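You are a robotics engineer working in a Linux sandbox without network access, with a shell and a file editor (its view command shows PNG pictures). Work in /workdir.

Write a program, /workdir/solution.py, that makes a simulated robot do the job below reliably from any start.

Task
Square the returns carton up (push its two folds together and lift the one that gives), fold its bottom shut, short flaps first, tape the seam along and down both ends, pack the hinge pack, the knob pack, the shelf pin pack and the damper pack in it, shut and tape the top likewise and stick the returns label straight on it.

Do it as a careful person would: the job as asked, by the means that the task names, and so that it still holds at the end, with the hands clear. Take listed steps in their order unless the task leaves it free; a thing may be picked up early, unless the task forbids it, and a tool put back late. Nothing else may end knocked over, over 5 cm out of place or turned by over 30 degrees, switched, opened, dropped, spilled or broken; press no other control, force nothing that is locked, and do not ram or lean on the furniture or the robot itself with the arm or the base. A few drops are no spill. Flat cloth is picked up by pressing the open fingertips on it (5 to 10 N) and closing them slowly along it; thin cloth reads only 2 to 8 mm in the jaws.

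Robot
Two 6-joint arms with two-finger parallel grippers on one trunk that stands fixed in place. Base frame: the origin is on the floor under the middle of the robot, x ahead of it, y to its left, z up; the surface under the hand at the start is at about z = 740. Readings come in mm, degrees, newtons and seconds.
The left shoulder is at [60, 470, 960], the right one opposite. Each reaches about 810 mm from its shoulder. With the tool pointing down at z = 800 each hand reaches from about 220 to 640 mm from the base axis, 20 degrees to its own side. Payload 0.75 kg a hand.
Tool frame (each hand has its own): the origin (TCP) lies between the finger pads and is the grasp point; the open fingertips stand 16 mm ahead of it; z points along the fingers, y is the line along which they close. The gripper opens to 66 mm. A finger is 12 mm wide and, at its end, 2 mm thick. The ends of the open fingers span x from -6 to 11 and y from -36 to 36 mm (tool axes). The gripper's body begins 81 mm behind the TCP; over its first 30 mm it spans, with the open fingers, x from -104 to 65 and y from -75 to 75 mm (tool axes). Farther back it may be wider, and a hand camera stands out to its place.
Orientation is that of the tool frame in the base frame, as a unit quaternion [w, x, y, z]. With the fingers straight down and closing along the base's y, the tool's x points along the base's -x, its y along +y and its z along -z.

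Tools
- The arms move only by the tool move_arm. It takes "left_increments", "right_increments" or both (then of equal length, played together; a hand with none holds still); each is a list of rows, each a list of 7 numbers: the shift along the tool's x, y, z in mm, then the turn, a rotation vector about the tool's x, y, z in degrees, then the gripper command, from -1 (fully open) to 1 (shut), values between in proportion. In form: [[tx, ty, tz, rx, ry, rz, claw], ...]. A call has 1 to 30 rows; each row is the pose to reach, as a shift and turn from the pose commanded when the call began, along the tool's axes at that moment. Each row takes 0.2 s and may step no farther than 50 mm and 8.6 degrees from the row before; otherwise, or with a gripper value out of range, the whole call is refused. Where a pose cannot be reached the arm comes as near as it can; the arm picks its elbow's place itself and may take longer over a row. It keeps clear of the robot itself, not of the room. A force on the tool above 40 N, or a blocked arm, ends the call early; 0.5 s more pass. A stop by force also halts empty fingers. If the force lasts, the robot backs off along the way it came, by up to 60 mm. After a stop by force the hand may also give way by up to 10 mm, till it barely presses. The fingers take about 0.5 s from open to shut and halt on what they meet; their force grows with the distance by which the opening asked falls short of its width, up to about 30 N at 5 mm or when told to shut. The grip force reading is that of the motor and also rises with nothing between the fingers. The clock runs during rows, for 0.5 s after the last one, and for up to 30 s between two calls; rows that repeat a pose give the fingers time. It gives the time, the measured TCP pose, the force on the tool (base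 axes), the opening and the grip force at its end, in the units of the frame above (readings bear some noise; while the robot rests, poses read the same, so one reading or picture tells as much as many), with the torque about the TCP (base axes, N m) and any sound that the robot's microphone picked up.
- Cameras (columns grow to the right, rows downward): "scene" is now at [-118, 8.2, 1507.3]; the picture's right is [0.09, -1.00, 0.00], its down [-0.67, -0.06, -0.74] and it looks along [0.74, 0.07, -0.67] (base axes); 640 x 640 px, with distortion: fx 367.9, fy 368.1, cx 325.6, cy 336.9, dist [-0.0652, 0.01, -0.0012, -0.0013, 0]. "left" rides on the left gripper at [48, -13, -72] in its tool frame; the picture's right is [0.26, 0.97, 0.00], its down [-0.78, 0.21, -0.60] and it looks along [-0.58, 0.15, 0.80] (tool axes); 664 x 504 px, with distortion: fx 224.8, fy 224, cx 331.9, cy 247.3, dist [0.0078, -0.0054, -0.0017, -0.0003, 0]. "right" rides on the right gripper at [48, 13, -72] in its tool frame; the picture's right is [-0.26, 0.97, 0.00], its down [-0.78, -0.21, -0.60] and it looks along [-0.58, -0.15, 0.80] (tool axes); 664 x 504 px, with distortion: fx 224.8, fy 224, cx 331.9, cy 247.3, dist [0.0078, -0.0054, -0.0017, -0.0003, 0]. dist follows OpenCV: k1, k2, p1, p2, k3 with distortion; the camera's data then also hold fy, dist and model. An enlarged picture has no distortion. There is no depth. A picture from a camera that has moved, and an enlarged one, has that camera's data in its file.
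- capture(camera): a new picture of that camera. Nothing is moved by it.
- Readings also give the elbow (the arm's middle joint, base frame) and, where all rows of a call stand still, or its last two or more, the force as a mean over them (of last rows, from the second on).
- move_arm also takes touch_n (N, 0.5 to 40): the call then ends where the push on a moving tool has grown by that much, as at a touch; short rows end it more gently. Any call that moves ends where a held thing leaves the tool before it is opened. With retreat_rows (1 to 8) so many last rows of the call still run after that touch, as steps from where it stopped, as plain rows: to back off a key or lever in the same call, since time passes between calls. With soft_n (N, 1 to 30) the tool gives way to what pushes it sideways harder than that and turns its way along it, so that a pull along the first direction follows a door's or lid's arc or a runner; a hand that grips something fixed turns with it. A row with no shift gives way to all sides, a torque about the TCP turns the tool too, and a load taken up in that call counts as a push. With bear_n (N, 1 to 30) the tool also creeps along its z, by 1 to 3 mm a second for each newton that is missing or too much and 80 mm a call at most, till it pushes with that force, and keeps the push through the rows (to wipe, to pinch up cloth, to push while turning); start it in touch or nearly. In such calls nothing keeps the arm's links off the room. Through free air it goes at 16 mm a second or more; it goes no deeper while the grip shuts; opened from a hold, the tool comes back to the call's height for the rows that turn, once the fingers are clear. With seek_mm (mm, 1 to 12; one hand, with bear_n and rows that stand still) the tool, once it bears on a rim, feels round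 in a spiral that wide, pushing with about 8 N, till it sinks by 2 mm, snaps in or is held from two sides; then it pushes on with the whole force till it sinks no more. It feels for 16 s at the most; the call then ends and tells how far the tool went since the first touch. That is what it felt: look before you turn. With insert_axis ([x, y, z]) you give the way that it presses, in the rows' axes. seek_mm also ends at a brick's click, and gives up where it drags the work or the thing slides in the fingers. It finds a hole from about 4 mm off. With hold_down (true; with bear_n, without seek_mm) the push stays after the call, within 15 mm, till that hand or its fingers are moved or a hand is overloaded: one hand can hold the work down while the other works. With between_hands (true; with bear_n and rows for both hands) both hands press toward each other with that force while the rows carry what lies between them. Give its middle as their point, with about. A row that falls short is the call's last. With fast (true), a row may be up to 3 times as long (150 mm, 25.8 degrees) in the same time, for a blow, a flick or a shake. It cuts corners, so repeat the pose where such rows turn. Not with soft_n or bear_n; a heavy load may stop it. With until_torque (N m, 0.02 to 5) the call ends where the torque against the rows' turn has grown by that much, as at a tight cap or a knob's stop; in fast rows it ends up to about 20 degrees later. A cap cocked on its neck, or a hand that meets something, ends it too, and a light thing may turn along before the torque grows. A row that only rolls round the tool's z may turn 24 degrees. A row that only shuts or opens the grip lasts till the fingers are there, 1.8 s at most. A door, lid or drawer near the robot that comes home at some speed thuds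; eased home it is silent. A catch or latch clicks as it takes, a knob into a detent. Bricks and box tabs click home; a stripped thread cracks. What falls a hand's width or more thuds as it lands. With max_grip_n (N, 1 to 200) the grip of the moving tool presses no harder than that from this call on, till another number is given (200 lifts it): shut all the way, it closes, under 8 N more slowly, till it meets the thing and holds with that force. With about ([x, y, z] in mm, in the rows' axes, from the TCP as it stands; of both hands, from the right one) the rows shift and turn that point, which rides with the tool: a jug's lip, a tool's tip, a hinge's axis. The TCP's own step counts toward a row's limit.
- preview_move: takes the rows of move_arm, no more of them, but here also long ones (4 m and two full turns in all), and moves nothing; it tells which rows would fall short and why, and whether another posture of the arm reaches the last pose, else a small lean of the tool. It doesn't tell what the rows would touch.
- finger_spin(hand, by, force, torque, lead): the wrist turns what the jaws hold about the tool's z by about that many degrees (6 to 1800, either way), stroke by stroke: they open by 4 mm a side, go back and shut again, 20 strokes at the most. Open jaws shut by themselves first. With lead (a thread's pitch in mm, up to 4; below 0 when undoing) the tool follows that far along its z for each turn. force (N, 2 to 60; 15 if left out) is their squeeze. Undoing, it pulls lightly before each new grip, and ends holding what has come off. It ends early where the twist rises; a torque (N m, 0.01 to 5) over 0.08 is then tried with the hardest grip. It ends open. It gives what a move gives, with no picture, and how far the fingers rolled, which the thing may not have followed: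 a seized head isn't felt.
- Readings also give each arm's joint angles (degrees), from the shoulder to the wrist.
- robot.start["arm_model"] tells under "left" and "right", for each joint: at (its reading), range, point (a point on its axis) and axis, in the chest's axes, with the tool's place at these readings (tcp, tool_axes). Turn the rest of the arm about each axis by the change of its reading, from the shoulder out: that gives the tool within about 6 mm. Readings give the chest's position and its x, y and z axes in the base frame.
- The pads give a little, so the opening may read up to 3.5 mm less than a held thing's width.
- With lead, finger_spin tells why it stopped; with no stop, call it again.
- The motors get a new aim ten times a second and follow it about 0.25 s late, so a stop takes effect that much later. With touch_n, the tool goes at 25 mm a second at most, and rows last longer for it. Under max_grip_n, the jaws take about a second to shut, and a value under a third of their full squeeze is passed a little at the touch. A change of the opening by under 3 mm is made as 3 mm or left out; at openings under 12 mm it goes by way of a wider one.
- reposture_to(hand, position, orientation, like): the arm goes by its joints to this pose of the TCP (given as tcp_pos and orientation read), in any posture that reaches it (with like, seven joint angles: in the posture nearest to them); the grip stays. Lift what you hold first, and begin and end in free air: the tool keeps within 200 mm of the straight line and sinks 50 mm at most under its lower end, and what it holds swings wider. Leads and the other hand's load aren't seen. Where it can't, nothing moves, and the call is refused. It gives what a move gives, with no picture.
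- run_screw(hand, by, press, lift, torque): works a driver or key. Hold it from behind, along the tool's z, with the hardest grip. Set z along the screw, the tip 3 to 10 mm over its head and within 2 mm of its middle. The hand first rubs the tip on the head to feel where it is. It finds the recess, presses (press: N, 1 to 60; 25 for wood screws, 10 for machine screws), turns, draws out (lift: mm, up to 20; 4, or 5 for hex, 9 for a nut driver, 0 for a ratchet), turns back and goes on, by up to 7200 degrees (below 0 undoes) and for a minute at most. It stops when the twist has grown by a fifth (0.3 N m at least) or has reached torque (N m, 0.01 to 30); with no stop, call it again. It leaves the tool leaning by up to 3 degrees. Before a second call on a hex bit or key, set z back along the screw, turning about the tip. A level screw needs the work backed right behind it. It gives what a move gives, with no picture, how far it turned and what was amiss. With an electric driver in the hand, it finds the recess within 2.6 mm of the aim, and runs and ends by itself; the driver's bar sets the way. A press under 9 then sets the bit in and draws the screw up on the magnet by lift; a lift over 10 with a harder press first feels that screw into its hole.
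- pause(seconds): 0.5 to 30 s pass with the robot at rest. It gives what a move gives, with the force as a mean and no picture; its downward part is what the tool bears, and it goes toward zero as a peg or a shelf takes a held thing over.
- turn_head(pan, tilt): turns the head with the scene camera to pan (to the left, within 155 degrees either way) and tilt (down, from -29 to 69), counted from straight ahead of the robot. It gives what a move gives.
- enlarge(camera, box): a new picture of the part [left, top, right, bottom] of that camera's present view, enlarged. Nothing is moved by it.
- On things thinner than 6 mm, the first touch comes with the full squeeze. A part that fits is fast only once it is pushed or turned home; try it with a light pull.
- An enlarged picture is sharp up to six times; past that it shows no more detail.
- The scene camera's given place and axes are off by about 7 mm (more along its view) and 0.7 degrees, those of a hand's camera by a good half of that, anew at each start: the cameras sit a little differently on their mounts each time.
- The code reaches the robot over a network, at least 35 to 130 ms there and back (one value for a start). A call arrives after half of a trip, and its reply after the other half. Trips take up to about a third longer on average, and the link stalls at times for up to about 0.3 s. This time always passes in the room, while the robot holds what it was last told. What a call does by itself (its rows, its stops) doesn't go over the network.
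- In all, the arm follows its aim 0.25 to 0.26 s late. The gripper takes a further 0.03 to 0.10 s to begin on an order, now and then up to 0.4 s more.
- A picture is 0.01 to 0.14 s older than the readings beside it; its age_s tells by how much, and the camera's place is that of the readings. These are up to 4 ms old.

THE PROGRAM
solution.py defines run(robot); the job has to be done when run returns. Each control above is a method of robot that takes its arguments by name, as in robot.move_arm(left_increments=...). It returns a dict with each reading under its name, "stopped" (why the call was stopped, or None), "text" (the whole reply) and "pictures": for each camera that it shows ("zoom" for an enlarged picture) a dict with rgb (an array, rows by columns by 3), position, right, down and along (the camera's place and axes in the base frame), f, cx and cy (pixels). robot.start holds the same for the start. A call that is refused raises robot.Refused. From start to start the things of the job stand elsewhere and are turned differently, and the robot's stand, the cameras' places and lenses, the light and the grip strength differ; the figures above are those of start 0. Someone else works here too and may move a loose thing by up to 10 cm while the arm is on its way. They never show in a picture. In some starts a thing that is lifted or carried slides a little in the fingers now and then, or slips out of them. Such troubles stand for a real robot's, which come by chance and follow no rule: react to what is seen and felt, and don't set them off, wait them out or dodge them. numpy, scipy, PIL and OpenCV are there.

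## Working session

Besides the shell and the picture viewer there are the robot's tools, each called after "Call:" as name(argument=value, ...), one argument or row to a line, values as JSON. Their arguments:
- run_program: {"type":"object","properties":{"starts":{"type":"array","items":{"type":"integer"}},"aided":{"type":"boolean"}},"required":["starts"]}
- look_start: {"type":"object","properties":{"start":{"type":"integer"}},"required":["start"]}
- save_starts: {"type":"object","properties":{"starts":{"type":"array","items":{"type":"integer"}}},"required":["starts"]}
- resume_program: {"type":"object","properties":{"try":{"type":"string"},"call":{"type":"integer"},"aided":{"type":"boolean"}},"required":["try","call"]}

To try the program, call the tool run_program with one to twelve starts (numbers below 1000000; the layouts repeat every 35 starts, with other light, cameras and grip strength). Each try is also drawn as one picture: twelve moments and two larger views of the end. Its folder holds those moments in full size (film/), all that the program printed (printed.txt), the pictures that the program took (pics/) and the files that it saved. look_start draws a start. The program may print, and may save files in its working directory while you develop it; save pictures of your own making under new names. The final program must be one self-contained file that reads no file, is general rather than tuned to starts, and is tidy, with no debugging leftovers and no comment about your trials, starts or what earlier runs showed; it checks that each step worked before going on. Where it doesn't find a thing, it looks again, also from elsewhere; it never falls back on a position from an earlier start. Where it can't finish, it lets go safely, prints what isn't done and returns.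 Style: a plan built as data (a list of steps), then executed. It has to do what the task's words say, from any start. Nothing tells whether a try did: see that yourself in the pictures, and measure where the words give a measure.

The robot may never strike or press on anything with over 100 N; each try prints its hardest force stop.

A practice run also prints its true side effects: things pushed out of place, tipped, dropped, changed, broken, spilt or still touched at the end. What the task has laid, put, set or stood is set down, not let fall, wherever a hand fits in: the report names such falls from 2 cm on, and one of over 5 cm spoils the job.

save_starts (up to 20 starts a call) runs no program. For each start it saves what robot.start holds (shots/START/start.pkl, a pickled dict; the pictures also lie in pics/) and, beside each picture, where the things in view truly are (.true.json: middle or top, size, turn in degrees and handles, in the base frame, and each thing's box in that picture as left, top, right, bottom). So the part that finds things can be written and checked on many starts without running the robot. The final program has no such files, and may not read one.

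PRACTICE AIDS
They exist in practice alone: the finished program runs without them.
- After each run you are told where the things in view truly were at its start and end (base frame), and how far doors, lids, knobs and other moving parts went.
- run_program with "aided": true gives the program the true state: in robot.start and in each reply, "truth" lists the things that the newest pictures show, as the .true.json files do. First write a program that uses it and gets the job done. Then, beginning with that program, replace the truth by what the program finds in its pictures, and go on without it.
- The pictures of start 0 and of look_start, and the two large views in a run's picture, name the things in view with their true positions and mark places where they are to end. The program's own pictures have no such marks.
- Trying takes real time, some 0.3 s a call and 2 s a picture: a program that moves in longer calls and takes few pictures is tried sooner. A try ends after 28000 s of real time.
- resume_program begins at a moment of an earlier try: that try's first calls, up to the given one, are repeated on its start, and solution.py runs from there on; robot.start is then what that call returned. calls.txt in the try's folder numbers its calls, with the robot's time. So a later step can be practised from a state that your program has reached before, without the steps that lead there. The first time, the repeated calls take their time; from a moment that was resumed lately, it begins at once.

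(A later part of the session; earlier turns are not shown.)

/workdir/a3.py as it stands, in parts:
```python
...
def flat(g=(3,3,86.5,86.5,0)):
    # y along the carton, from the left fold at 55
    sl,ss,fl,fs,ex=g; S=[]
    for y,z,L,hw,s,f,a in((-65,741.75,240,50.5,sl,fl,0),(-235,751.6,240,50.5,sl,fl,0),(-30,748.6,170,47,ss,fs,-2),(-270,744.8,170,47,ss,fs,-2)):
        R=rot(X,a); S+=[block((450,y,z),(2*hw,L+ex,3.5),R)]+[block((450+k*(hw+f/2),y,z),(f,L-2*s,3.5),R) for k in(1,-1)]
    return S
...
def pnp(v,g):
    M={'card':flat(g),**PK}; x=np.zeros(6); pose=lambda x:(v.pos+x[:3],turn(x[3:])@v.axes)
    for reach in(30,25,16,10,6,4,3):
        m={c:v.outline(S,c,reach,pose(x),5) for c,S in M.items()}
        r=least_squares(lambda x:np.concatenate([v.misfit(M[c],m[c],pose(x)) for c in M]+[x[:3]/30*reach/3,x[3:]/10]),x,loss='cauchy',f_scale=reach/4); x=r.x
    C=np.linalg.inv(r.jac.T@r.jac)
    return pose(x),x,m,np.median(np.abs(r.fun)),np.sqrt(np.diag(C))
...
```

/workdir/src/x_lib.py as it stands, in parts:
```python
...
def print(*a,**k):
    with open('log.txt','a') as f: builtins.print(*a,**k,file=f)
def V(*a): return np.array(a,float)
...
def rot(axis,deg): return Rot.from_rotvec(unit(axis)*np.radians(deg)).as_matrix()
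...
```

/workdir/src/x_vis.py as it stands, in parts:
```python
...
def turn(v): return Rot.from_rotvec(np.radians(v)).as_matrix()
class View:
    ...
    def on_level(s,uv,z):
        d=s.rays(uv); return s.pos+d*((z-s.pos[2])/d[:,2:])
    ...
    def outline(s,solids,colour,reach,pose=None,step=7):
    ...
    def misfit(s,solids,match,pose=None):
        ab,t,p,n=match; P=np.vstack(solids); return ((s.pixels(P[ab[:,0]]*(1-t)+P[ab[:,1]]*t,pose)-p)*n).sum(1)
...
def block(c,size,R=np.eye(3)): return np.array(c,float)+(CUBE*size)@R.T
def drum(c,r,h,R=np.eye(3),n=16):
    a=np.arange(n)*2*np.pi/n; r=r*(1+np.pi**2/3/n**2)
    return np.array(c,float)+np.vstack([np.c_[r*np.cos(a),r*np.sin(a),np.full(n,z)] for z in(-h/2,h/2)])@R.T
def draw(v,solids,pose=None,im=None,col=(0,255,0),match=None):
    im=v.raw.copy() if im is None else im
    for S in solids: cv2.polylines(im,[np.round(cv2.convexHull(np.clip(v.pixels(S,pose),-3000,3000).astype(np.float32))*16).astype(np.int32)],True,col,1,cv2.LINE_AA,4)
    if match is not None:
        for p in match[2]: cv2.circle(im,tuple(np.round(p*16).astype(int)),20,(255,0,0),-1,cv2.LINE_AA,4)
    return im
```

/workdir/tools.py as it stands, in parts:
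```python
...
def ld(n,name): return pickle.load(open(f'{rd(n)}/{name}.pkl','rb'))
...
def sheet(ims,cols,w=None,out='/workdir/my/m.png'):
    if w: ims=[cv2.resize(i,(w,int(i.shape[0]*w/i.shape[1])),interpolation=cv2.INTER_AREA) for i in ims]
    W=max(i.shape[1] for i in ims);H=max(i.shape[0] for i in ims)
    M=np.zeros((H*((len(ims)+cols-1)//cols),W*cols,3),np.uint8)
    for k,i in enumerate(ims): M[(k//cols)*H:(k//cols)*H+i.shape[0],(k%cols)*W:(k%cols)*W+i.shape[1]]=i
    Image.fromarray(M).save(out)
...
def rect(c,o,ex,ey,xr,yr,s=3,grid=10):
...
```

View /workdir/my/m.png

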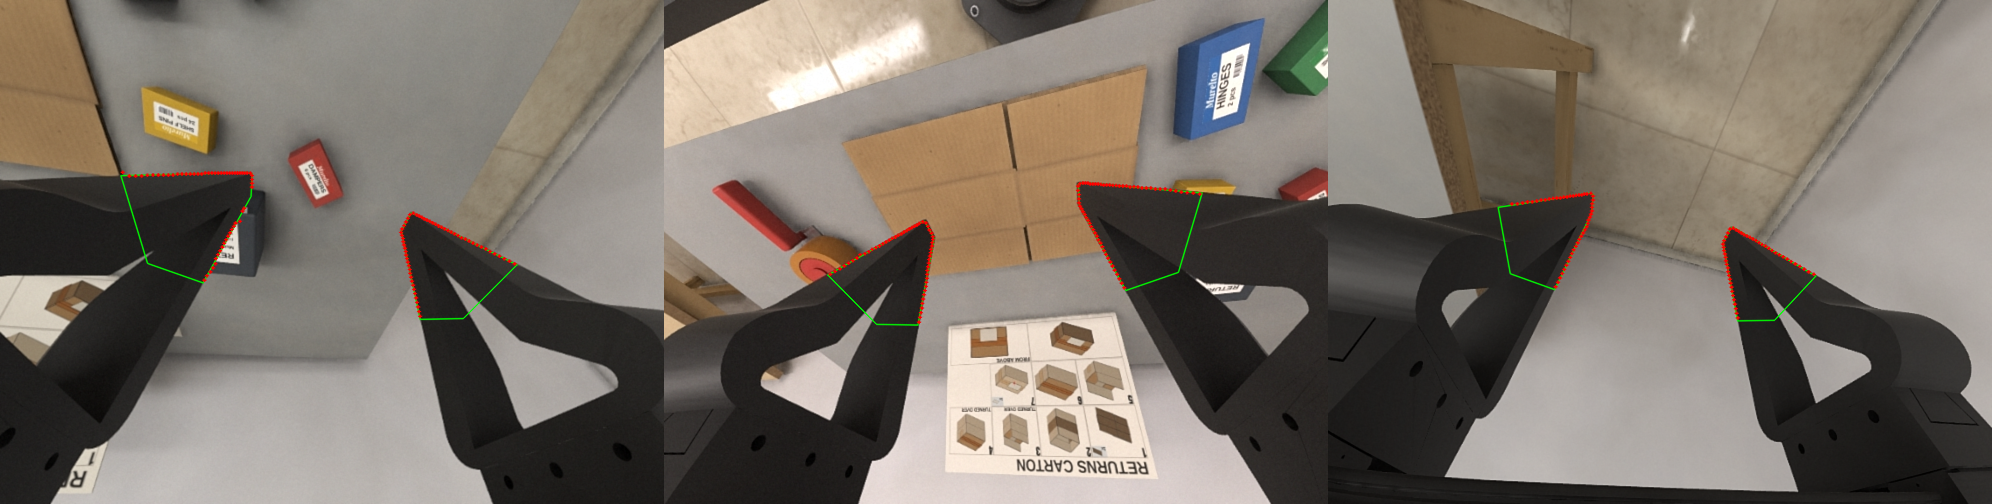

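```bash
cd /workdir; cat > a8.py <<'E'
from a3 import *
out=pickle.load(open('my/pnp.pkl','rb')); COLOURS['warm']=(-12,36,.36,1)
R=rot(Z,10); O=V(474,-526,740)
def gun(g):
    hx0,hx1,hy,hw,hh,rx,ry,rr,rh,nx,ny,nr,nh=g
    f=lambda S:[O+s@R.T for s in S]
    return {'warm':f([np.vstack([block(((hx0+hx1)/2,hy,29),V(hx1-hx0,hw,hh)-5*(1-e)) for e in np.eye(3)]),drum((rx,ry,29),rr,rh,n=24)]),'dark':f([drum((nx,ny,29+nh/2),nr,.1)])}
g0=V(-153,-23,-17,20,34,37,9,54,48,141.5,-50.5,12,52)
VS=[]
for st in(0,35,70):
  for n in ['scene']+[f'right{i}' for i in range(22)]:
    v=View(ld((7,st),n)[0]); v.pos,v.axes=out[st,n][0]; VS.append(v)
Gs=[View(ld(4,n)[0],View(ld(4,'g0')[0]).gain) for n in('g0','g1','g2','g3','g4')]
x=np.r_[g0,np.zeros(30)]
for k in range(5): x[13+6*k:19+6*k]=(0,0,0,-2,1,1)
pose=lambda k,x:(Gs[k].pos+x[13+6*k:16+6*k],turn(x[16+6*k:19+6*k])@Gs[k].axes)
for reach in(14,10,7,4,3):
    G=gun(x[:13]); m=[v.outline(G['warm'],'warm',min(reach,5),step=4) for v in VS]; G['card']=flat(); m2=[{c:v.outline(G[c],c,reach,pose(k,x),step=4) for c in G} for k,v in enumerate(Gs)]
    def f(x):
        G=gun(x[:13]); G['card']=flat()
        return np.concatenate([v.misfit(G['warm'],a) for v,a in zip(VS,m)]+[v.misfit(G[c],m2[k][c],pose(k,x)) for k,v in enumerate(Gs) for c in G]+[(x[:13]-g0)*.2,x[13:]*.1,[3*(x[12]-52)]])
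    x=least_squares(f,x,loss='cauchy',f_scale=reach/4,max_nfev=8).x; print(x[:13])
print(x[13:].reshape(-1,6))
ims=[]
for k in(0,1):
    c=ld(4,f'gz{k}')[0]; p,A=pose(k,x); c.update(position=p,right=A[:,0],down=A[:,1],along=A[:,2]); ims.append(rect(c,(474,-526,794.5),R[:,0],R[:,1],(60,170),(-75,30),5))
v=VS[0]; print('table edge',v.on_level([(0,420),(640,470),(600,115)],740),'leaflet',v.on_level([(179,168),(401,181)],742),'label',v.on_level([(75,231),(108,233),(127,180),(96,178)],815))
print('plat',v.on_level([(0,454),(640,527)],833),v.on_level([(0,454),(640,527)],800))
for st,n in((0,'left5'),(0,'right9')):
    v=View(ld((7,st),n)[0]); im=v.raw.copy()
    for z,col in((833,(0,255,0)),(800,(255,0,0))):
        xe=VS[0].on_level([(0,454),(640,527)],z)[:,0].mean(); draw(v,[np.array([(xe,y,z),(xe,y+20,z)]) for y in range(-600,200,20)],out[st,n][0],im,col)
    ims.append(im)
sheet(ims,4,480)
E
python3 a8.py
```

```text
[-152.52  -23.08  -17.41   19.65   33.14   37.19    8.94   54.05   47.94  140.89  -50.69   11.95   51.81]
[-152.4   -23.06  -18.16   20.35   31.01   37.21    9.     54.38   48.07  141.    -50.41   12.56   52.09]
[-152.45  -23.11  -18.15   20.53   30.97   37.29    8.9    54.42   47.96  141.74  -51.18   12.26   51.58]
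[-152.41  -23.12  -18.16   20.44   30.89   37.28    8.83   54.47   47.81  142.05  -51.76   12.24   50.48]
[-152.46  -23.12  -18.21   20.43   30.68   37.29    8.81   54.5    47.76  142.4   -51.99   12.2    50.04]
[[  1.15  -2.74   4.67  -0.76   1.12   1.96]
 [  4.17  -0.86   4.54  -1.22   2.     1.79]
 [ -3.3    1.87   2.73  -0.78   1.42   3.46]
 [  9.21   0.53   1.25  -0.84   2.51   3.22]
 [ -4.48 -11.98  -3.31   1.46   0.06   2.87]]
table edge [[ 255.24  258.31  740.  ]
 [ 259.92 -551.58  740.  ]
 [1051.81 -841.1   740.  ]] leaflet [[ 788.83   59.28  742.  ]
 [ 788.01 -363.83  742.  ]] label [[533.86 206.4  815.  ]
 [534.12 154.15 815.  ]
 [661.91 141.29 815.  ]
 [662.37 195.23 815.  ]]
plat [[ 170.41  216.75  833.  ]
 [ 153.13 -455.5   833.  ]] [[ 184.84  226.9   800.  ]
 [ 166.71 -478.14  800.  ]]
```

View /workdir/my/m.png

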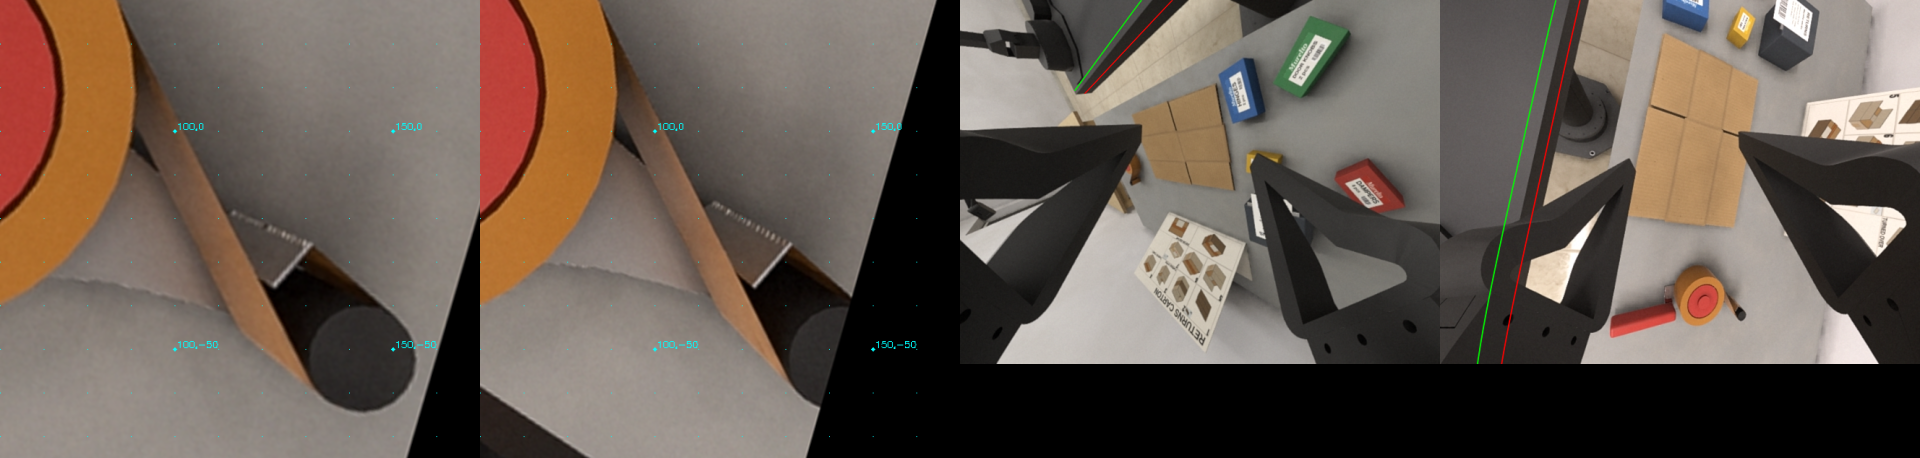

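```bash
cd /workdir; mkdir -p prog; cat > prog/00_geometry.py <<'E'
"""Erects, tapes, packs, closes and labels a returns carton with two soft arms.

Lengths are in mm, angles in degrees and forces in N; places are in the base
frame unless a name says otherwise.  The job is the list of steps in PLAN, at
the end of the file.
"""
import cv2
import numpy as np
from scipy.optimize import least_squares
from scipy.spatial.transform import Rotation


class Trouble(Exception):
    """A step did not have the effect that it should have."""


class Unreachable(Trouble):
    """An arm cannot take a pose, or finds no clear way to it."""


# ------------------------------------------------------------------ geometry

X, Y, Z = np.eye(3)
TABLE = 740.0
CUBE = np.array([(x, y, z) for x in (-.5, .5) for y in (-.5, .5) for z in (-.5, .5)])


def vec(*numbers):
    return np.array(numbers, float)


def norm(v):
    return np.linalg.norm(v, axis=-1)


def unit(v):
    return np.asarray(v, float) / norm(v)


def sin(degrees):
    return np.sin(np.radians(degrees))


def cos(degrees):
    return np.cos(np.radians(degrees))


def angle_of(x, y):
    return np.degrees(np.arctan2(y, x))


def wrap(degrees, period=360):
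    return (degrees + period / 2) % period - period / 2


def turn(rotation_vector):
    """Rotation matrix of a rotation vector."""
    return cv2.Rodrigues(np.radians(np.asarray(rotation_vector, float)))[0]


def turn_of(matrix):
    """Rotation vector of a rotation matrix."""
    return np.degrees(Rotation.from_matrix(matrix).as_rotvec())


def axes(z, x=None, y=None):
    """Rotation matrix with this z axis, and its x or y axis as near as can be to the one given."""
    z = unit(z)
    x = unit(np.cross(np.cross(z, x) if y is None else y, z))
    return np.column_stack([x, np.cross(z, x), z])


class Pose:
    """A place p and a rotation R.  pose @ other chains poses, pose @ points maps points."""

    def __init__(self, p=(0, 0, 0), R=np.eye(3)):
        self.p, self.R = np.array(p, float), np.array(R, float)

    def __matmul__(self, other):
        if isinstance(other, Pose):
            return Pose(self @ other.p, self.R @ other.R)
        return self.p + np.asarray(other, float) @ self.R.T

    def __add__(self, shift):
        return Pose(self.p + shift, self.R)

    def __sub__(self, shift):
        return Pose(self.p - shift, self.R)

    @property
    def inverse(self):
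        return Pose(-self.p @ self.R, self.R.T)

    @property
    def yaw(self):
        return angle_of(*self.R[:2, 0])

    def nudged(self, change):
        """Shifted by change[:3] and turned by change[3:], in its own axes."""
        return self @ Pose(change[:3], turn(change[3:]))

    def slid(self, change):
        """Shifted by change[:2] over the table and turned by change[2] about the vertical."""
        return Pose(self.p + (change[0], change[1], 0), turn(change[2] * Z) @ self.R)

    def swung(self, rotation_vector, about):
        """Turned about an axis through the point `about`."""
        R = turn(rotation_vector)
        return Pose(about + R @ (self.p - about), R @ self.R)

    def toward(self, other, share):
        return Pose(self.p + share * (other.p - self.p), self.R @ turn(share * turn_of(self.R.T @ other.R)))


def placing(point, at, R):
    """The pose with rotation R that brings its own `point` to the place `at`."""
    return Pose(np.asarray(at, float) - R @ np.asarray(point, float), R)


def block(centre, size):
    """Corners of a box."""
    return np.asarray(centre, float) + CUBE * size


def drum(centre, radius, height, sides=24):
    """Corners of a prism that stands for an upright cylinder."""
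    around = np.arange(sides) * 360 / sides
    rim = radius * np.column_stack([cos(around), sin(around), 0 * around])
    return np.asarray(centre, float) + np.vstack([rim - Z * height / 2, rim + Z * height / 2])


def box_distance(box, points):
    """Signed distance of points from a box, given as (pose of its middle, size)."""
    pose, size = box
    beyond = np.abs((points - pose.p) @ pose.R) - np.asarray(size) / 2
    return norm(np.maximum(beyond, 0)) + np.minimum(beyond.max(-1), 0)
E
cat > prog/10_arm.py <<'E'
# ---------------------------------------------------------------------- arms

HANDS = ("left", "right")
OPEN = 66.0
TIP = vec(3, 0, 15.5)  # the end of the shut fingers, in the tool frame
LINKS = [vec(0, 0, 0), vec(59.55, 0, 300), vec(0, 0, 200), vec(0, 0, 100), vec(0, 0, 104.7), vec(0, 0, 95.1)]
LIMITS = np.array([(-175, 175), (-104, 70), (16, 178), (-175, 175), (-105, 126), (-175, 175)], float)
LINK_WEIGHTS = [(1, vec(21, 0, 226), 7.7), (2, vec(0, 0, 106), 3.1), (3, vec(0, 0, 51), 4.0),
                (4, vec(0, 0, 47), 1.1), (5, vec(-12, 0, -15), 5.9)]
STIFFNESS = vec(1.08, 5.0, 5.0, 1.35, 2.0, 0.6)  # N m for each degree that a joint is off its aim
REST = vec(0, -15, 95, 0, 90, 0)  # a posture that leaves the table free


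def joint_turns(axis, degrees):
    """Rotation matrices about the y or z axis for an array of angles."""
    i, j = (0, 1) if axis == 2 else (2, 0)
    R = np.zeros(np.shape(degrees) + (3, 3))
    R[..., axis, axis] = 1
    R[..., i, i] = R[..., j, j] = cos(degrees)
    R[..., j, i] = sin(degrees)
    R[..., i, j] = -R[..., j, i]
    return R


class Arm:
    """One arm: its kinematics, what its readings are off by, and what it was last told.

    Joint angles are always as the motors read them; poses are where the tool truly is.
    """

    def __init__(self, name):
        self.name = name
        self.side = 1 if name == "right" else -1
        self.shoulder = vec(60, -470 * self.side, 960)
        self.error = np.zeros(12)  # joint zeros, then shift and turn of the shoulder
        self.camera = None  # pose of the hand's camera in the tool frame
        self.joints = REST  # as last read
        self.goal = REST  # where they should be
        self.aim = REST  # what the motors were told, to get them there
        self.drift = np.zeros(6)  # the way that each joint last went, from -1 to 1
        self.effort = np.zeros(6)  # joint torques with which the tool is pressing
        self.opening = OPEN
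        self.load = None  # (weight, its place in the tool frame)
        self.carried = np.zeros((0, 4))  # balls around what the hand holds, in the tool frame

    def chain(self, q):
        """Joint places (the last is the TCP), joint axes and link rotations for postures q."""
        places, joint_axes, links = [self.shoulder + 0 * q[..., :3]], [], []
        R = np.eye(3)
        for k, axis in enumerate((2, 1, 1, 2, 1, 2)):
            sign = self.side if axis == 2 else 1
            R = R @ joint_turns(axis, sign * q[..., k])
            joint_axes.append(sign * R[..., axis])
            links.append(R)
            places.append(places[-1] + R @ LINKS[k])
        return np.array(places), np.array(joint_axes), links

    def nominal(self, q):
        places, _, links = self.chain(q)
        return Pose(places[-1], links[-1])

    def footing(self, error):
        return placing(self.shoulder, self.shoulder + error[6:9], turn(error[9:]))

    def pose_at(self, q, error=None):
        error = self.error if error is None else error
        return self.footing(error) @ self.nominal(q + error[:6])

    @property
    def pose(self):
        return self.pose_at(self.joints)

    @property
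    def target(self):
        return self.pose_at(self.goal)

    def nominal_postures(self, pose):
        """The two wrist postures that give a pose; none if it is too far off."""
        wrist = pose.p - pose.R[:, 2] * (LINKS[4][2] + LINKS[5][2]) - self.shoulder
        upper, fore, span = norm(LINKS[1]), LINKS[2][2] + LINKS[3][2], norm(wrist)
        if not 20 < span < upper + fore:
            return []
        crook = angle_of(LINKS[1][2], LINKS[1][0])
        waist = angle_of(*wrist[:2])
        lift = np.degrees(np.arccos((upper ** 2 + span ** 2 - fore ** 2) / (2 * upper * span)))
        shoulder = angle_of(wrist[2], norm(wrist[:2])) - lift - crook
        elbow = 180 + crook - np.degrees(np.arccos((upper ** 2 + fore ** 2 - span ** 2) / (2 * upper * fore)))
        M = (turn(waist * Z) @ turn((shoulder + elbow) * Y)).T @ pose.R
        roll, spin = angle_of(M[0, 2], M[1, 2]), angle_of(-M[2, 0], M[2, 1])
        bend = angle_of(M[2, 2], norm(M[:2, 2]))
        return [vec(self.side * waist, shoulder, elbow, self.side * wrap(roll + flip), sign * bend,
                    self.side * wrap(spin + flip)) for flip, sign in ((0, 1), (180, -1))]

    def postures(self, pose, margin=3):
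        """The postures within the joints' ranges that bring the tool to a pose."""
        found = [q - self.error[:6] for q in self.nominal_postures(self.footing(self.error).inverse @ pose)]
        return [q for q in found if np.all((q > LIMITS[:, 0] + margin) & (q < LIMITS[:, 1] - margin))]

    def posture(self, pose, near):
        found = self.postures(pose)
        if not found:
            raise Unreachable(f"the {self.name} hand cannot reach {pose.p.round()}")
        return min(found, key=lambda q: np.abs(q - near).sum())

    def track(self, q, poses):
        """Postures, close together, that take the tool from posture q straight through the poses."""
        way = [q]
        for pose in poses:
            start = self.pose_at(way[-1])
            count = int(max(norm(pose.p - start.p) / 12, norm(turn_of(start.R.T @ pose.R)) / 4)) + 1
            for k in range(count):
                way.append(self.posture(start.toward(pose, (k + 1) / count), way[-1]))
                if np.abs(way[-1] - way[-2]).max() > 35:
                    raise Unreachable(f"the {self.name} wrist would have to flip on the way")
        return np.array(way)

    def torques(self, q, force, at):
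        """Joint torques of a force on the tool point `at`."""
        places, joint_axes, links = self.chain(q)
        return np.cross(joint_axes, places[-1] + links[-1] @ at - places[:-1]) @ force / 1000

    def lag(self, q, drift):
        """How far weight and friction keep the joints off their aim."""
        places, joint_axes, links = self.chain(q)
        own = np.zeros(6)
        for k, point, weight in LINK_WEIGHTS:
            lever = np.cross(joint_axes, places[k] + links[k] @ point - places[:-1])
            own[:k + 1] -= weight * lever[:k + 1, 2] / 1000
        extra = self.torques(q, -self.load[0] * Z, self.load[1]) if self.load else np.zeros(6)
        sag = vec(0, .26, 0, 0, 0, 0) + vec(0, .12, .12, .75, .2, .5) * own + extra / STIFFNESS
        friction = vec(.12, .29, .1, .13, .12, .18) + vec(0, .08, .08, .15, .1, 0) * np.abs(own + extra)
        return sag - drift * friction

    def hand_balls(self, opening):
        """Balls (x, y, z, radius) that cover the hand and what it holds, in the tool frame."""
        fingers = [(x, side * (opening / 2 + y), z, r) for side in (-1, 1)
                   for x, y, z, r in ((3, 1, 11, 4.5), (2, 4, -2, 8), (0, 8, -19, 13), (0, 13, -40, 17), (0, 13, -65, 18))]
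        rail = [(x, y, -98, 18) for x in (-16, 16) for y in (-52, -26, 0, 26, 52)]
        rest = [(51, 13 * self.side, -76, 14), (-79, 0, -106, 29), (-45, 0, -115, 18),
                (0, 0, -135, 30), (0, 0, -168, 32), (0, 0, -200, 40)]
        return np.vstack([fingers + rail + rest, self.carried])

    def balls(self, q, opening=None):
        """Centres (for each posture in q) and radii of balls that cover the hand and the forearm."""
        places, _, links = self.chain(np.atleast_2d(q) + self.error[:6])
        hand = self.hand_balls(self.opening if opening is None else opening)
        along = np.linspace(0, .88, 8)[:, None]
        centres = np.concatenate([places[-1][:, None] + hand[:, :3] @ links[-1].transpose(0, 2, 1),
                                  places[2][:, None] * (1 - along) + places[4][:, None] * along], axis=1)
        return self.footing(self.error) @ centres, np.r_[hand[:, 3], np.full(len(along), 36)]


class Press:
    """A waypoint at which the tool's point `at` is also to press with a force."""

    def __init__(self, pose, force, at=TIP):
        self.pose, self.force, self.at = pose, np.asarray(force, float), at
E
cat > prog/20_vision.py <<'E'
# -------------------------------------------------------------------- vision

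COLOURS = {  # hue from, hue to, saturation from, saturation to; after white balance
    "card": (24, 38, .23, .6), "tape": (22, 35, .57, 1), "brown": (20, 38, .23, 1), "warm": (-12, 36, .36, 1),
    "yellow": (37, 50, .4, 1), "red": (-12, 14, .36, 1), "green": (115, 150, .22, 1), "blue": (205, 226, .32, 1),
}


class View:
    """A picture with its camera.  Shapes are lists of convex solids, each an array of corners."""

    def __init__(self, picture, balance=None):
        frame = np.column_stack([picture["right"], picture["down"], picture["along"]])
        self.told = self.pose = Pose(picture["position"], Rotation.from_matrix(frame).as_matrix())
        self.lens = np.array([[picture["f"], 0, picture["cx"]],
                              [0, picture.get("fy", picture["f"]), picture["cy"]], [0, 0, 1]])
        self.distortion = np.array(picture.get("dist", np.zeros(5)), float)
        self.rgb = picture["rgb"]
        self.balance = self.grey() if balance is None else balance
        even = cv2.GaussianBlur((self.rgb / self.balance / 255).astype(np.float32), (0, 0), .7)
        self.hue, self.saturation, self.value = cv2.split(cv2.cvtColor(even, cv2.COLOR_RGB2HSV))
        self.masks = {}

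    def grey(self):
        """The camera's colour cast, from the many grey pixels."""
        pixels = self.rgb.reshape(-1, 3)[::7].astype(float)
        level = pixels.mean(1)
        plain = (level > 60) & (pixels.max(1) < 250) & (np.ptp(pixels, axis=1) < .3 * level)
        return np.median(pixels[plain] / level[plain, None], axis=0) if plain.sum() > 100 else np.ones(3)

    def mask(self, colour):
        """From 0 to 1 for each pixel: how far it has this colour."""
        if colour not in self.masks:
            if colour == "dark":
                found = (self.value < .27) & (self.saturation < .3) | (self.value < .1)
            else:
                first, last, pale, deep = COLOURS[colour]
                found = (((self.hue - first) % 360 < last - first) & (self.value > .1)
                         & (self.saturation > pale) & (self.saturation <= deep))
            self.masks[colour] = cv2.GaussianBlur(found.astype(np.float32), (0, 0), .8)
        return self.masks[colour]

    def pixels(self, points):
        seen = (np.asarray(points, float) - self.pose.p) @ self.pose.R
        depth = np.maximum(seen[..., 2], 5)
        x, y = seen[..., 0] / depth, seen[..., 1] / depth
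        k1, k2, p1, p2, _ = self.distortion
        r2 = np.minimum(x * x + y * y, 3.5)
        gain = 1 + k1 * r2 + k2 * r2 ** 2
        bent = np.stack([x * gain + 2 * p1 * x * y + p2 * (r2 + 2 * x * x),
                         y * gain + p1 * (r2 + 2 * y * y) + 2 * p2 * x * y], -1)
        return bent * self.lens.diagonal()[:2] + self.lens[:2, 2]

    def on_level(self, pixels, z):
        """Where the rays through these pixels meet the level z."""
        flat = cv2.undistortPoints(np.asarray(pixels, float).reshape(-1, 1, 2), self.lens, self.distortion)[:, 0]
        rays = np.column_stack([flat, np.ones(len(flat))]) @ self.pose.R.T
        return self.pose.p + rays * (z - self.pose.p[2]) / np.minimum(rays[:, 2:], -1e-3)

    @staticmethod
    def sample(image, pixels, outside=0.0):
        grid = np.clip(pixels, -1e4, 1e4).astype(np.float32).reshape(-1, pixels.shape[-2], 2)
        values = cv2.remap(image, grid[..., 0], grid[..., 1], cv2.INTER_LINEAR, borderValue=outside)
        return values.reshape(pixels.shape[:-1])

    def silhouette(self, shape):
        image = np.zeros(self.value.shape, np.uint8)
        for solid in shape:
            corners = np.round(np.clip(self.pixels(solid), -5000, 5000) * 8).astype(np.int32)
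            cv2.fillConvexPoly(image, cv2.convexHull(corners), 1, shift=3)
        return image > 0

    def outline(self, shape, step):
        """Points on a shape's outline: (the two corners they lie between, share, pixel, outward normal)."""
        corners = np.vstack(shape)
        at, depth = self.pixels(corners), (corners - self.pose.p) @ self.pose.R[:, 2]
        hulls, rows, first = [], [], 0
        for owner, solid in enumerate(shape):
            hull = first + cv2.convexHull(at[first:first + len(solid)].astype(np.float32), returnPoints=False).ravel()
            hulls.append(hull)
            first += len(solid)
            for a, b in zip(hull, np.roll(hull, -1)):
                count = min(int(norm(at[a] - at[b]) / step + .5), 60) if depth[hull].min() > 15 else 0
                rows += [(a, b, owner, (k + .5) / count) for k in range(count)]
        rows = np.array(rows).reshape(-1, 4)
        ends, owners, share = rows[:, :2].astype(int), rows[:, 2], rows[:, 3:]
        pixel = self.pixels(corners[ends[:, 0]] * (1 - share) + corners[ends[:, 1]] * share)
        edge = at[ends[:, 1]] - at[ends[:, 0]]
        normal = edge[:, ::-1] * (1, -1) / norm(edge)[:, None]
        free = np.all((pixel > 3) & (pixel < np.array(self.value.shape[::-1]) - 4), axis=1)
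        slot = 7 * self.lens[0, 0] / depth[ends].mean(1)[:, None]
        for owner, hull in enumerate(hulls):
            side = np.roll(at[hull], -1, 0) - at[hull]
            for beyond in (.5, slot):
                ray = (pixel + normal * beyond)[:, None] - at[hull]
                free &= (owners == owner) | np.any(ray[..., 0] * side[:, 1] >= ray[..., 1] * side[:, 0], axis=1)
        return ends[free], share[free], pixel[free], normal[free]

    def match(self, shape, colour, reach, step=6):
        """A shape's outline points, moved to the nearest edge of the colour; hidden ones are left out."""
        ends, share, pixel, normal = self.outline(shape, step)
        if not len(pixel):
            return ends, share, pixel, normal
        offsets = np.arange(-reach - 3, reach + 4.)
        line = pixel[:, None] + normal[:, None] * offsets[:, None]
        inside = self.sample(self.mask(colour), line)
        hidden = self.sample(self.mask("dark"), line + 4 * normal[:, None], 1.0)
        edge = (inside[:, 1:-6] > .5) & (inside[:, 3:-4] >= .5) & (inside[:, 4:-3] < .5) & (inside[:, 7:] < .5)
        row, column = np.arange(len(pixel)), np.argmin(np.where(edge, np.abs(offsets[3:-4] + .5), 1e9), axis=1)
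        good = edge[row, column] & (hidden[row, column + 3] < .3)
        before, after = inside[row, column + 3], inside[row, column + 4]
        offset = offsets[column + 3] + (before - .5) / np.maximum(before - after, 1e-3)
        return ends[good], share[good], (pixel + normal * offset[:, None])[good], normal[good]

    def misfit(self, shape, match):
        """Distances in pixels between a shape's outline and the edges matched to it."""
        ends, share, pixel, normal = match
        corners = np.vstack(shape)
        return ((self.pixels(corners[ends[:, 0]] * (1 - share) + corners[ends[:, 1]] * share) - pixel) * normal).sum(1)

    def blobs(self, colour, least=60):
        """Patches of a colour with their holes filled, the largest first."""
        found = cv2.morphologyEx((self.mask(colour) > .5).astype(np.uint8), cv2.MORPH_CLOSE, np.ones((3, 3)))
        outlines = cv2.findContours(found, cv2.RETR_EXTERNAL, cv2.CHAIN_APPROX_SIMPLE)[0]
        return [cv2.drawContours(np.zeros_like(found), [outline], 0, 1, -1) > 0
                for outline in sorted(outlines, key=cv2.contourArea, reverse=True)[:12]
                if cv2.contourArea(outline) > least]


def fit_outlines(sights, spread, reaches=(16, 10, 6, 3), start=None):
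    """Finds the numbers x for which the shapes lie on the edges that the pictures show.

    sights(x) lists (view, shape, colour) and may also move the views' cameras;
    spread tells how far from 0 each number is expected to be.
    Gives x, the number of edge points that fit, and how uncertain each number is.
    """
    spread = np.asarray(spread, float)
    x = np.zeros(len(spread)) if start is None else start
    for reach in reaches:
        matches = [view.match(shape, colour, reach) for view, shape, colour in sights(x)]
        scale = reach / 3

        def errors(trial):
            gaps = [view.misfit(shape, match) for (view, shape, _), match in zip(sights(trial), matches)]
            gaps = np.concatenate(gaps) / scale
            return np.r_[np.sign(gaps) * np.sqrt(np.log1p(gaps ** 2)), trial / spread]

        result = least_squares(errors, x, x_scale=spread, max_nfev=6, method="trf")
        x = result.x
    doubt = np.sqrt(np.linalg.inv(result.jac.T @ result.jac).diagonal())
    return x, int(np.sum(np.abs(result.fun[:-len(x)]) < 1)), doubt


def moved(pose, shape):
    return [pose @ solid for solid in shape]


def find_on_table(view, shape, colour, rest, yaws, seed=None, anchor=(0, 0, 0)):
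    """The pose of a thing that lies as `rest` does, but anywhere on the table; None if it isn't seen.

    Each patch of the colour `seed` is tried as the place of the thing's point `anchor`.
    """
    dark, best = view.mask("dark") > .5, (.6, None)
    patches = view.blobs(colour)
    for blob in view.blobs(seed) if seed else patches:
        place = view.on_level(np.argwhere(blob).mean(0)[::-1], (rest @ anchor)[2])[0]
        if not (100 < place[0] < 800 and -900 < place[1] < 700):
            continue
        guesses = [placing(anchor, place, turn(yaw * Z) @ rest.R) for yaw in yaws]
        shadows = [view.silhouette(moved(guess, shape)) for guess in guesses]
        if not .15 < blob.sum() / max(shadows[0].sum(), 1) < 2.5:
            continue

        def overlap(shadow):
            seen = np.any([blob] + [p for p in patches if (p & shadow).sum() > .5 * p.sum()], axis=0)
            return (shadow & seen).sum() / ((shadow | seen).sum() - .7 * (shadow & dark & ~seen).sum())

        guess = guesses[np.argmax([overlap(shadow) for shadow in shadows])]
        wide = int(np.clip(np.sqrt(blob.sum()) / 5, 6, 40))
        change = fit_outlines(lambda x: [(view, moved(guess.slid(x), shape), colour)], (40, 40, 30),
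                              (wide, wide, wide // 2, 4, 3))[0]
        score = overlap(view.silhouette(moved(guess.slid(change), shape)))
        if score > best[0]:
            best = score, guess.slid(change)
    return best[1]
E
cat > prog/30_things.py <<'E'
# -------------------------------------------------------------------- things

# The carton's frame: origin in its middle, x along the long walls, z toward the end that is worked on.
LENGTH, WIDTH, HEIGHT, CARD, FLAP = 240.0, 170.0, 101.0, 3.6, 86.5
FLAT = 2.0  # the angle between the walls of the flat carton
LYING = axes(-X, x=-Y)  # on a long wall, with its bottom toward the robot

PACKS = {  # colour, size
    "hinge pack": ("blue", vec(95, 55, 38)),
    "knob pack": ("green", vec(80, 50, 36)),
    "shelf pin pack": ("yellow", vec(65, 45, 30)),
    "damper pack": ("red", vec(75, 45, 32)),
}

# The gun's frame: origin in the roller's middle, x from the handle to the nose, z along the roller.
ROLLER, ROLL = 12.0, 54.3  # radii
ROLL_AT, HANDLE_AT, HANDLE = vec(-104.7, 60.3, 0), vec(-229.8, 33.3, 0), vec(129.4, 20.4, 30.6)
GUN_SHAPE = [np.vstack([block(HANDLE_AT, HANDLE - 5 * (1 - e)) for e in np.eye(3)]), drum(ROLL_AT, ROLL, 48)]
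GUN_LEVEL = TABLE + 29

LABEL = vec(114, 76, .4)  # its x runs from the free end into the feeder
LABEL_LEVEL = TABLE + 75

FINGER = np.array([(-1.4, 0, 15.2), (8, 0, 15.2), (-1.4, 2, 15.2), (8, 2, 15.2),
                   (-14.3, 3.2, -22), (12, 3.2, -22), (-10, 17.6, -22), (15.8, 17.6, -22)]) + Y * OPEN / 2

FURNITURE = {
    "table": (Pose((600, 0, TABLE - 100)), (1200, 2400, 200)),
    "platform": (Pose((-130, 0, 770)), (610, 1400, 100)),
    "left mount": (Pose((40, 470, 880)), (190, 170, 200)),
    "right mount": (Pose((40, -470, 880)), (190, 170, 200)),
}


def carton_shape(corner=90.0, upper=(0, 0, 0, 0), lower=(0, 0, 0, 0)):
    """Walls and flaps.  The walls go round from the one at -y; a flap's angle is 90 when it is shut."""
    slant = vec(cos(corner), sin(corner), 0)
    folds = [(a * LENGTH * X + b * WIDTH * slant) / 2 for a, b in ((-1, -1), (1, -1), (1, 1), (-1, 1))]
    shape = []
    for k, (start, end) in enumerate(zip(folds, folds[1:] + folds[:1])):
        wall = Pose((start + end) / 2, axes(Z, x=end - start)) @ Pose(-Y * CARD / 2)
        length, height = norm(end - start), HEIGHT - 2 * CARD * (k % 2)
        shape.append(wall @ block((0, 0, 0), (length, CARD, height)))
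        for up, fold in ((1, upper[k]), (-1, lower[k])):
            hinge = wall @ Pose(up * Z * height / 2, turn(-up * fold * X))
            shape.append(hinge @ block(up * Z * FLAP / 2, (length - 6, CARD, FLAP)))
    return shape


def lying_level(corner):
    """Height of the middle of a carton that lies on a long wall."""
    return TABLE + CARD + WIDTH / 2 * sin(corner)


LOOKS = {  # how find_on_table knows each thing
    "carton": dict(shape=carton_shape(FLAT), colour="card", rest=Pose(Z * lying_level(FLAT), LYING),
                   yaws=range(-80, 81, 10)),
    "tape gun": dict(shape=GUN_SHAPE, colour="warm", rest=Pose(Z * GUN_LEVEL), yaws=range(0, 360, 8),
                     seed="tape", anchor=ROLL_AT),
    **{name: dict(shape=[block((0, 0, 0), size)], colour=colour, rest=Pose(Z * (TABLE + size[2] / 2)),
                  yaws=range(0, 180, 15)) for name, (colour, size) in PACKS.items()},
}
E
cat > prog/40_rig.py <<'E'
# ----------------------------------------------------------------- the robot

class Rig:
    """Moves the two arms through true poses and takes pictures with true camera poses."""

    def __init__(self, robot):
        self.robot = robot
        self.arms = {hand: Arm(hand) for hand in HANDS}
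        self.left, self.right = self.arms["left"], self.arms["right"]
        self.obstacles = dict(FURNITURE)
        self.head_error = np.zeros(6)
        self.overview = None  # the last whole view of the scene camera
        self.balance = {}
        self.chance = np.random.default_rng(0)
        self.read(robot.start)
        for arm in self.arms.values():
            arm.goal = arm.aim = arm.joints

    def call(self, control, **arguments):
        reply = getattr(self.robot, control)(**arguments)
        self.read(reply)
        return reply

    def read(self, reply):
        if "left_tcp_pos" not in reply:
            return
        self.readings = {key: value for key, value in reply.items() if key != "pictures"}
        for hand, arm in self.arms.items():
            rough = np.delete(reply[hand + "_joint angles"], 2)
            told = Pose(reply[hand + "_tcp_pos"], Rotation.from_quat(np.roll(reply[hand + "_orientation"], -1)).as_matrix())
            finer = [q for q in arm.nominal_postures(told) if np.abs(q - rough).max() < .5]
            arm.joints = (finer[0] + rough) / 2 if finer else rough

    def width(self, hand):
        return self.readings[hand + "_gripper_width"]

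    # Moving

    def relax(self, hand):
        """Aims an arm at where it is, so that it presses on nothing and its aim is known exactly."""
        arm = self.arms[hand]
        arm.goal, arm.effort, arm.drift = arm.joints, np.zeros(6), np.zeros(6)
        arm.aim = arm.joints - arm.lag(arm.joints, arm.drift)
        pose = arm.nominal(arm.aim)
        try:
            self.call("reposture_to", hand=hand, position=pose.p.tolist(), like=np.insert(arm.aim, 2, 0).tolist(),
                      orientation=np.roll(Rotation.from_matrix(pose.R).as_quat(), 1).tolist())
        except self.robot.Refused:
            arm.aim = arm.joints

    def play(self, rows, **options):
        """Sends rows of motor aims to the arms.  Raises Trouble if the robot stops short."""
        arguments = {}
        for hand, aims in rows.items():
            arm = self.arms[hand]
            steps = [arm.nominal(arm.aim).inverse @ arm.nominal(aim) for aim in aims]
            claw = 1 - 2 * arm.opening / OPEN
            arguments[hand + "_increments"] = [np.r_[step.p, turn_of(step.R), claw].tolist() for step in steps]
        reply = self.call("move_arm", **arguments, **options)
        reason = reply["stopped"] or next((key for key in reply if "out of reach" in key), None)
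        for hand, aims in rows.items():
            self.arms[hand].aim = aims[-1]
            if reason:
                self.relax(hand)
        if reason:
            raise Trouble(f"a move ended early ({reason})")

    def move(self, speed=150, dwell=0, **paths):
        """Takes one or both hands through waypoints, in step with each other.

        A waypoint is a Pose or a Press, reached on a straight line, or a posture, reached by the joints.
        """
        paths = {hand: path if isinstance(path, list) else [path] for hand, path in paths.items()}
        states = {hand: [np.r_[self.arms[hand].goal, self.arms[hand].effort]] for hand in paths}
        for k in range(max(map(len, paths.values()))):
            legs = {hand: self.leg(self.arms[hand], states[hand][-1], path[min(k, len(path) - 1)])
                    for hand, path in paths.items()}
            shares = np.linspace(0, 1, max(map(len, legs.values())))[1:]
            for hand, leg in legs.items():
                states[hand] += list(resample(leg, np.linspace(0, 1, len(leg)), shares))
        states = {hand: np.array(way) for hand, way in states.items()}
        clock = np.r_[0, np.cumsum(np.max([self.rows_for(self.arms[hand], way, speed)
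                                           for hand, way in states.items()], axis=0))]
        calls = int(clock[-1] / (26 - dwell)) + 1
        for k in range(calls):
            times = clock[-1] / calls * (k + eased(clock[-1] / calls))
            rows = {hand: [self.aim_for(self.arms[hand], state) for state in resample(way, clock, times)]
                    for hand, way in states.items()}
            self.play({hand: aims + aims[-1:] * dwell * (k == calls - 1) for hand, aims in rows.items()})

    @staticmethod
    def leg(arm, state, waypoint):
        """Postures and pressing torques, side by side, from a state to a waypoint."""
        if isinstance(waypoint, np.ndarray):
            way = np.linspace(state[:6], waypoint, int(np.abs(waypoint - state[:6]).max() / 2) + 2)
        else:
            way = arm.track(state[:6], [waypoint.pose if isinstance(waypoint, Press) else waypoint])
        effort = arm.torques(way[-1], waypoint.force, waypoint.at) if isinstance(waypoint, Press) else np.zeros(6)
        return np.hstack([way, np.linspace(state[6:], effort, len(way))])

    @staticmethod
    def rows_for(arm, states, speed):
        """How many rows of 0.2 s each step between states is to take."""
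        aims = states[:, :6] + states[:, 6:] / STIFFNESS
        places, _, links = arm.chain(aims)
        turned = norm(turn_of(links[-1][:-1].transpose(0, 2, 1) @ links[-1][1:]))
        return np.max([norm(np.diff(places[-1], axis=0)) / min(speed / 5, 32), turned / min(speed / 12, 6.2),
                       np.abs(np.diff(aims, axis=0)).max(1) / 12], axis=0) + 1e-6

    @staticmethod
    def aim_for(arm, state):
        """The motor aim that brings the joints to a state against weight and friction."""
        arm.drift = np.clip(arm.drift + np.clip((state[:6] - arm.goal) / .15, -1.2, 1.2), -1, 1)
        arm.goal, arm.effort = state[:6], state[6:]
        aim = arm.goal - arm.lag(arm.goal, arm.drift) + arm.effort / STIFFNESS
        return np.clip(aim, LIMITS[:, 0] + .5, LIMITS[:, 1] - .5)

    def grip(self, force=200, **openings):
        """Sets the opening of one or both hands."""
        for hand, opening in openings.items():
            self.arms[hand].opening = opening
        self.play({hand: [self.arms[hand].aim] * 3 for hand in openings}, max_grip_n=force)

    # Keeping clear

    def clearance(self, hand, postures, ignore=(), opening=None):
        """For each posture, the least distance of the arm from the obstacles and from the other arm."""
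        centres, radii = self.arms[hand].balls(postures, opening)
        gaps = [box_distance(box, centres) for name, box in self.obstacles.items() if name not in ignore]
        for other in self.arms.values():
            if other.name != hand and other.name not in ignore:
                others, other_radii = other.balls(other.goal)
                gaps.append((norm(centres[:, :, None] - others[0]) - other_radii).min(-1) - 10)
        return (np.min(gaps, axis=0) - radii).min(-1)

    def way_is_clear(self, hand, corners, margin=28):
        """Whether a way through postures keeps a margin, or near its ends as much as they have."""
        way = np.vstack([np.linspace(a, b, int(np.abs(b - a).max() / 3) + 2) for a, b in zip(corners, corners[1:])])
        centres = self.arms[hand].balls(way)[0]
        gone = np.r_[0, np.cumsum(norm(np.diff(centres, axis=0)).max(1))]
        gaps = self.clearance(hand, way)
        needed = np.minimum(gaps[0] - 2 + .15 * gone, gaps[-1] - 2 + .15 * (gone[-1] - gone))
        return np.all(gaps > np.minimum(needed, margin))

    def route(self, hand, end):
        """Postures that lead an arm clear of everything to the posture `end`."""
        arm = self.arms[hand]

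        def raised(q, height):
            above = arm.postures(arm.pose_at(q) + height * Z)
            near = [p for p in above if np.abs(p - q).max() < 70]
            return near[0] if near else np.clip(q - vec(0, height / 8, 0, 0, 0, 0), *(LIMITS + (4, -4)).T)

        start = arm.goal
        vias = [[]] + [[raised(start, height), raised(end, height)] for height in (50, 100, 170, 250)]
        for spread in np.repeat((10, 20, 30, 45), 50):
            pair = [q + self.chance.normal(size=6) * spread * vec(.8, .7, .7, 1, 1, 1) - vec(.4, .6, 0, 0, 0, 0) * spread
                    for q in (start, end)]
            vias.append([np.clip(q, *(LIMITS + (4, -4)).T) for q in pair])
        for via in vias:
            if self.way_is_clear(hand, [start, *via, end]):
                return [*via, end]
        raise Unreachable(f"the {hand} arm has no clear way to {arm.pose_at(end).p.round()}")

    def posture_for(self, hand, poses):
        """A posture at the first pose from which the arm can go on through the others."""
        arm = self.arms[hand]
        poses = [pose.pose if isinstance(pose, Press) else pose for pose in poses]
        for q in sorted(arm.postures(poses[0]), key=lambda q: abs(q[3]) + .3 * np.abs(q - arm.goal).max()):
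            try:
                arm.track(q, poses[1:])
                return q
            except Unreachable:
                continue
        raise Unreachable(f"the {hand} hand cannot work at {poses[-1].p.round()}")

    def travel(self, hand, goal, then=()):
        """Takes a hand through free air to a posture, or to a pose from which it can follow `then`."""
        end = goal if isinstance(goal, np.ndarray) else self.posture_for(hand, [goal, *then])
        if np.abs(end - self.arms[hand].goal).max() > .05:
            self.move(speed=200, **{hand: self.route(hand, end)})

    # Looking

    def look(self, camera="scene", at=None, span=500):
        """A new view; with `at`, of the scene camera enlarged to show `span` mm around that place."""
        if at is None:
            view = View(self.call("capture", camera=camera)["pictures"][camera], self.balance.get(camera))
        else:
            whole = self.overview
            size = len(whole.value)
            half = min(span / 2 * whole.lens[0, 0] / (whole.pose.inverse @ at)[2], size / 2)
            middle = np.clip(whole.pixels(at), half, size - half)
            box = [int(edge) for edge in np.r_[middle - half, middle + half]]
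            view = View(self.call("enlarge", camera=camera, box=box)["pictures"]["zoom"], whole.balance)
        if camera == "scene":
            view.pose = view.told.nudged(self.head_error)
            self.overview = view if at is None else self.overview
        elif self.arms[camera].camera:
            view.pose = self.arms[camera].pose @ self.arms[camera].camera
        return view


def resample(rows, times, new_times):
    return np.column_stack([np.interp(new_times, times, column) for column in np.transpose(rows)])


def eased(rows):
    """Shares of a way that takes this many rows at full speed, with a gentle start and stop."""
    speeds = np.r_[.5, np.ones(int(np.ceil(max(rows - 1.3, 0)))), .55, .25]
    return np.cumsum(speeds) / speeds.sum()
E
cat > pick_views.py <<'E'
# choose informative calibration postures
exec(''.join(open(f'prog/{n}.py').read() for n in('00_geometry','10_arm','20_vision','30_things','40_rig')))
rng=np.random.default_rng(0)
for h in HANDS:
    arm=Arm(h); s=arm.side; cam=Pose((48,13*s,-72),axes(vec(-.577,-.153*s,.803),x=vec(-.256*s,.967,0)))
    cartons=[Pose((x,y,750),turn(a*Z)) for x,y,a in((450,-150,0),(300,-268,-6),(540,-380,30),(400,-250,0))]
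    rim=np.array([(x,y,0) for x in(-137,0,137) for y in(-205,-70,70,205) if x or abs(y)>100]); packs=np.array([(330,60,760),(330,220,760),(470,50,760),(450,200,760),(450,-600,770)])
    prior=np.diag(1/np.r_[[2.]*6,4,4,4,.4,.4,.4]**2); C=[]
    while len(C)<400:
        p=vec(rng.uniform(260,500),rng.uniform(-520,-130) if s>0 else rng.uniform(30,350),rng.uniform(920,1130)); R=Rotation.random(random_state=rng).as_matrix(); T=Pose(p,R)@cam
        if R[2,2]>0 or unit(T.R@vec(0,-.4,1))@unit(vec(420,-230 if s>0 else -100,750)-T.p)<.96: continue
        qs=[q for q in arm.postures(Pose(p,R),12) if q[4]>10 and abs(q[3])<110 and abs(q[5])<150 and q[2]>35]
        if not qs: continue
        q=qs[0]; c,r=arm.balls(q)
        if (c[0,:,2]-r).min()<890 or (c[0,:,0]+r).max()>600: continue
        Hs=[]
        for K in cartons:
            P=np.vstack([K@rim,packs])
            def uv(e): d=(arm.pose_at(q,e)@cam).inverse@P; return 225*d[:,:2]/np.maximum(d[:,2:],1)
            u=uv(np.zeros(12)); vis=(np.abs(u[:,0])<320)&(u[:,1]>-235)&((u[:,1]<-50)|(np.abs(u[:,0])<70)&(u[:,1]<200))
            J=np.array([(uv(e*.01)-u)[vis].ravel()/.01 for e in np.eye(12)]).T; Hs.append(J.T@J)
        C.append((q,np.array(Hs)))
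    sel=list(range(6)); score=lambda sel:np.linalg.slogdet(prior+sum(C[i][1] for i in sel))[1].mean()
    for it in range(3):
        for k in range(6): sel[k]=max(range(len(C)),key=lambda i:score(sel[:k]+[i]+sel[k+1:]))
    import itertools
    Q=min(itertools.permutations([C[i][0].round() for i in sel]),key=lambda Q:sum(Rig.rows_for(arm,np.c_[np.linspace(a,b,8),np.zeros((8,6))],200).sum() for a,b in zip((REST,)+Q,Q+(REST,))))
    print(h,[tuple(int(v) for v in q) for q in Q],[arm.pose_at(q).p.round().tolist() for q in Q],np.sqrt(np.linalg.inv(prior+sum(C[i][1] for i in sel)[2]).diagonal()).round(2))
E
python3 pick_views.py
```

```text
left [(68, 1, 126, -100, 17, -79), (59, 6, 91, -4, 60, -129), (29, 37, 71, 52, 76, -127), (-6, -6, 146, 64, 73, -140), (12, -6, 140, 76, 44, -69), (-15, -28, 141, 73, 77, 149)] [[287.0, 62.0, 971.0], [311.0, 76.0, 1032.0], [443.0, 83.0, 943.0], [271.0, 319.0, 936.0], [349.0, 271.0, 932.0], [308.0, 344.0, 1066.0]] [0.4  0.14 0.11 0.03 0.03 0.08 0.94 0.46 0.93 0.08 0.15 0.39]
right [(-40, -28, 124, 53, 80, 140), (6, 16, 94, 25, 77, -14), (-41, -9, 130, 43, 91, -119), (65, 7, 80, -18, 92, -123), (41, -30, 158, -74, 24, -15), (34, 24, 75, -5, 97, -13)] [[339.0, -499.0, 1100.0], [453.0, -346.0, 948.0], [293.0, -492.0, 988.0], [284.0, -135.0, 1076.0], [314.0, -353.0, 935.0], [416.0, -251.0, 972.0]] [0.4  0.15 0.1  0.03 0.05 0.07 0.72 0.63 1.1  0.06 0.15 0.39]
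```

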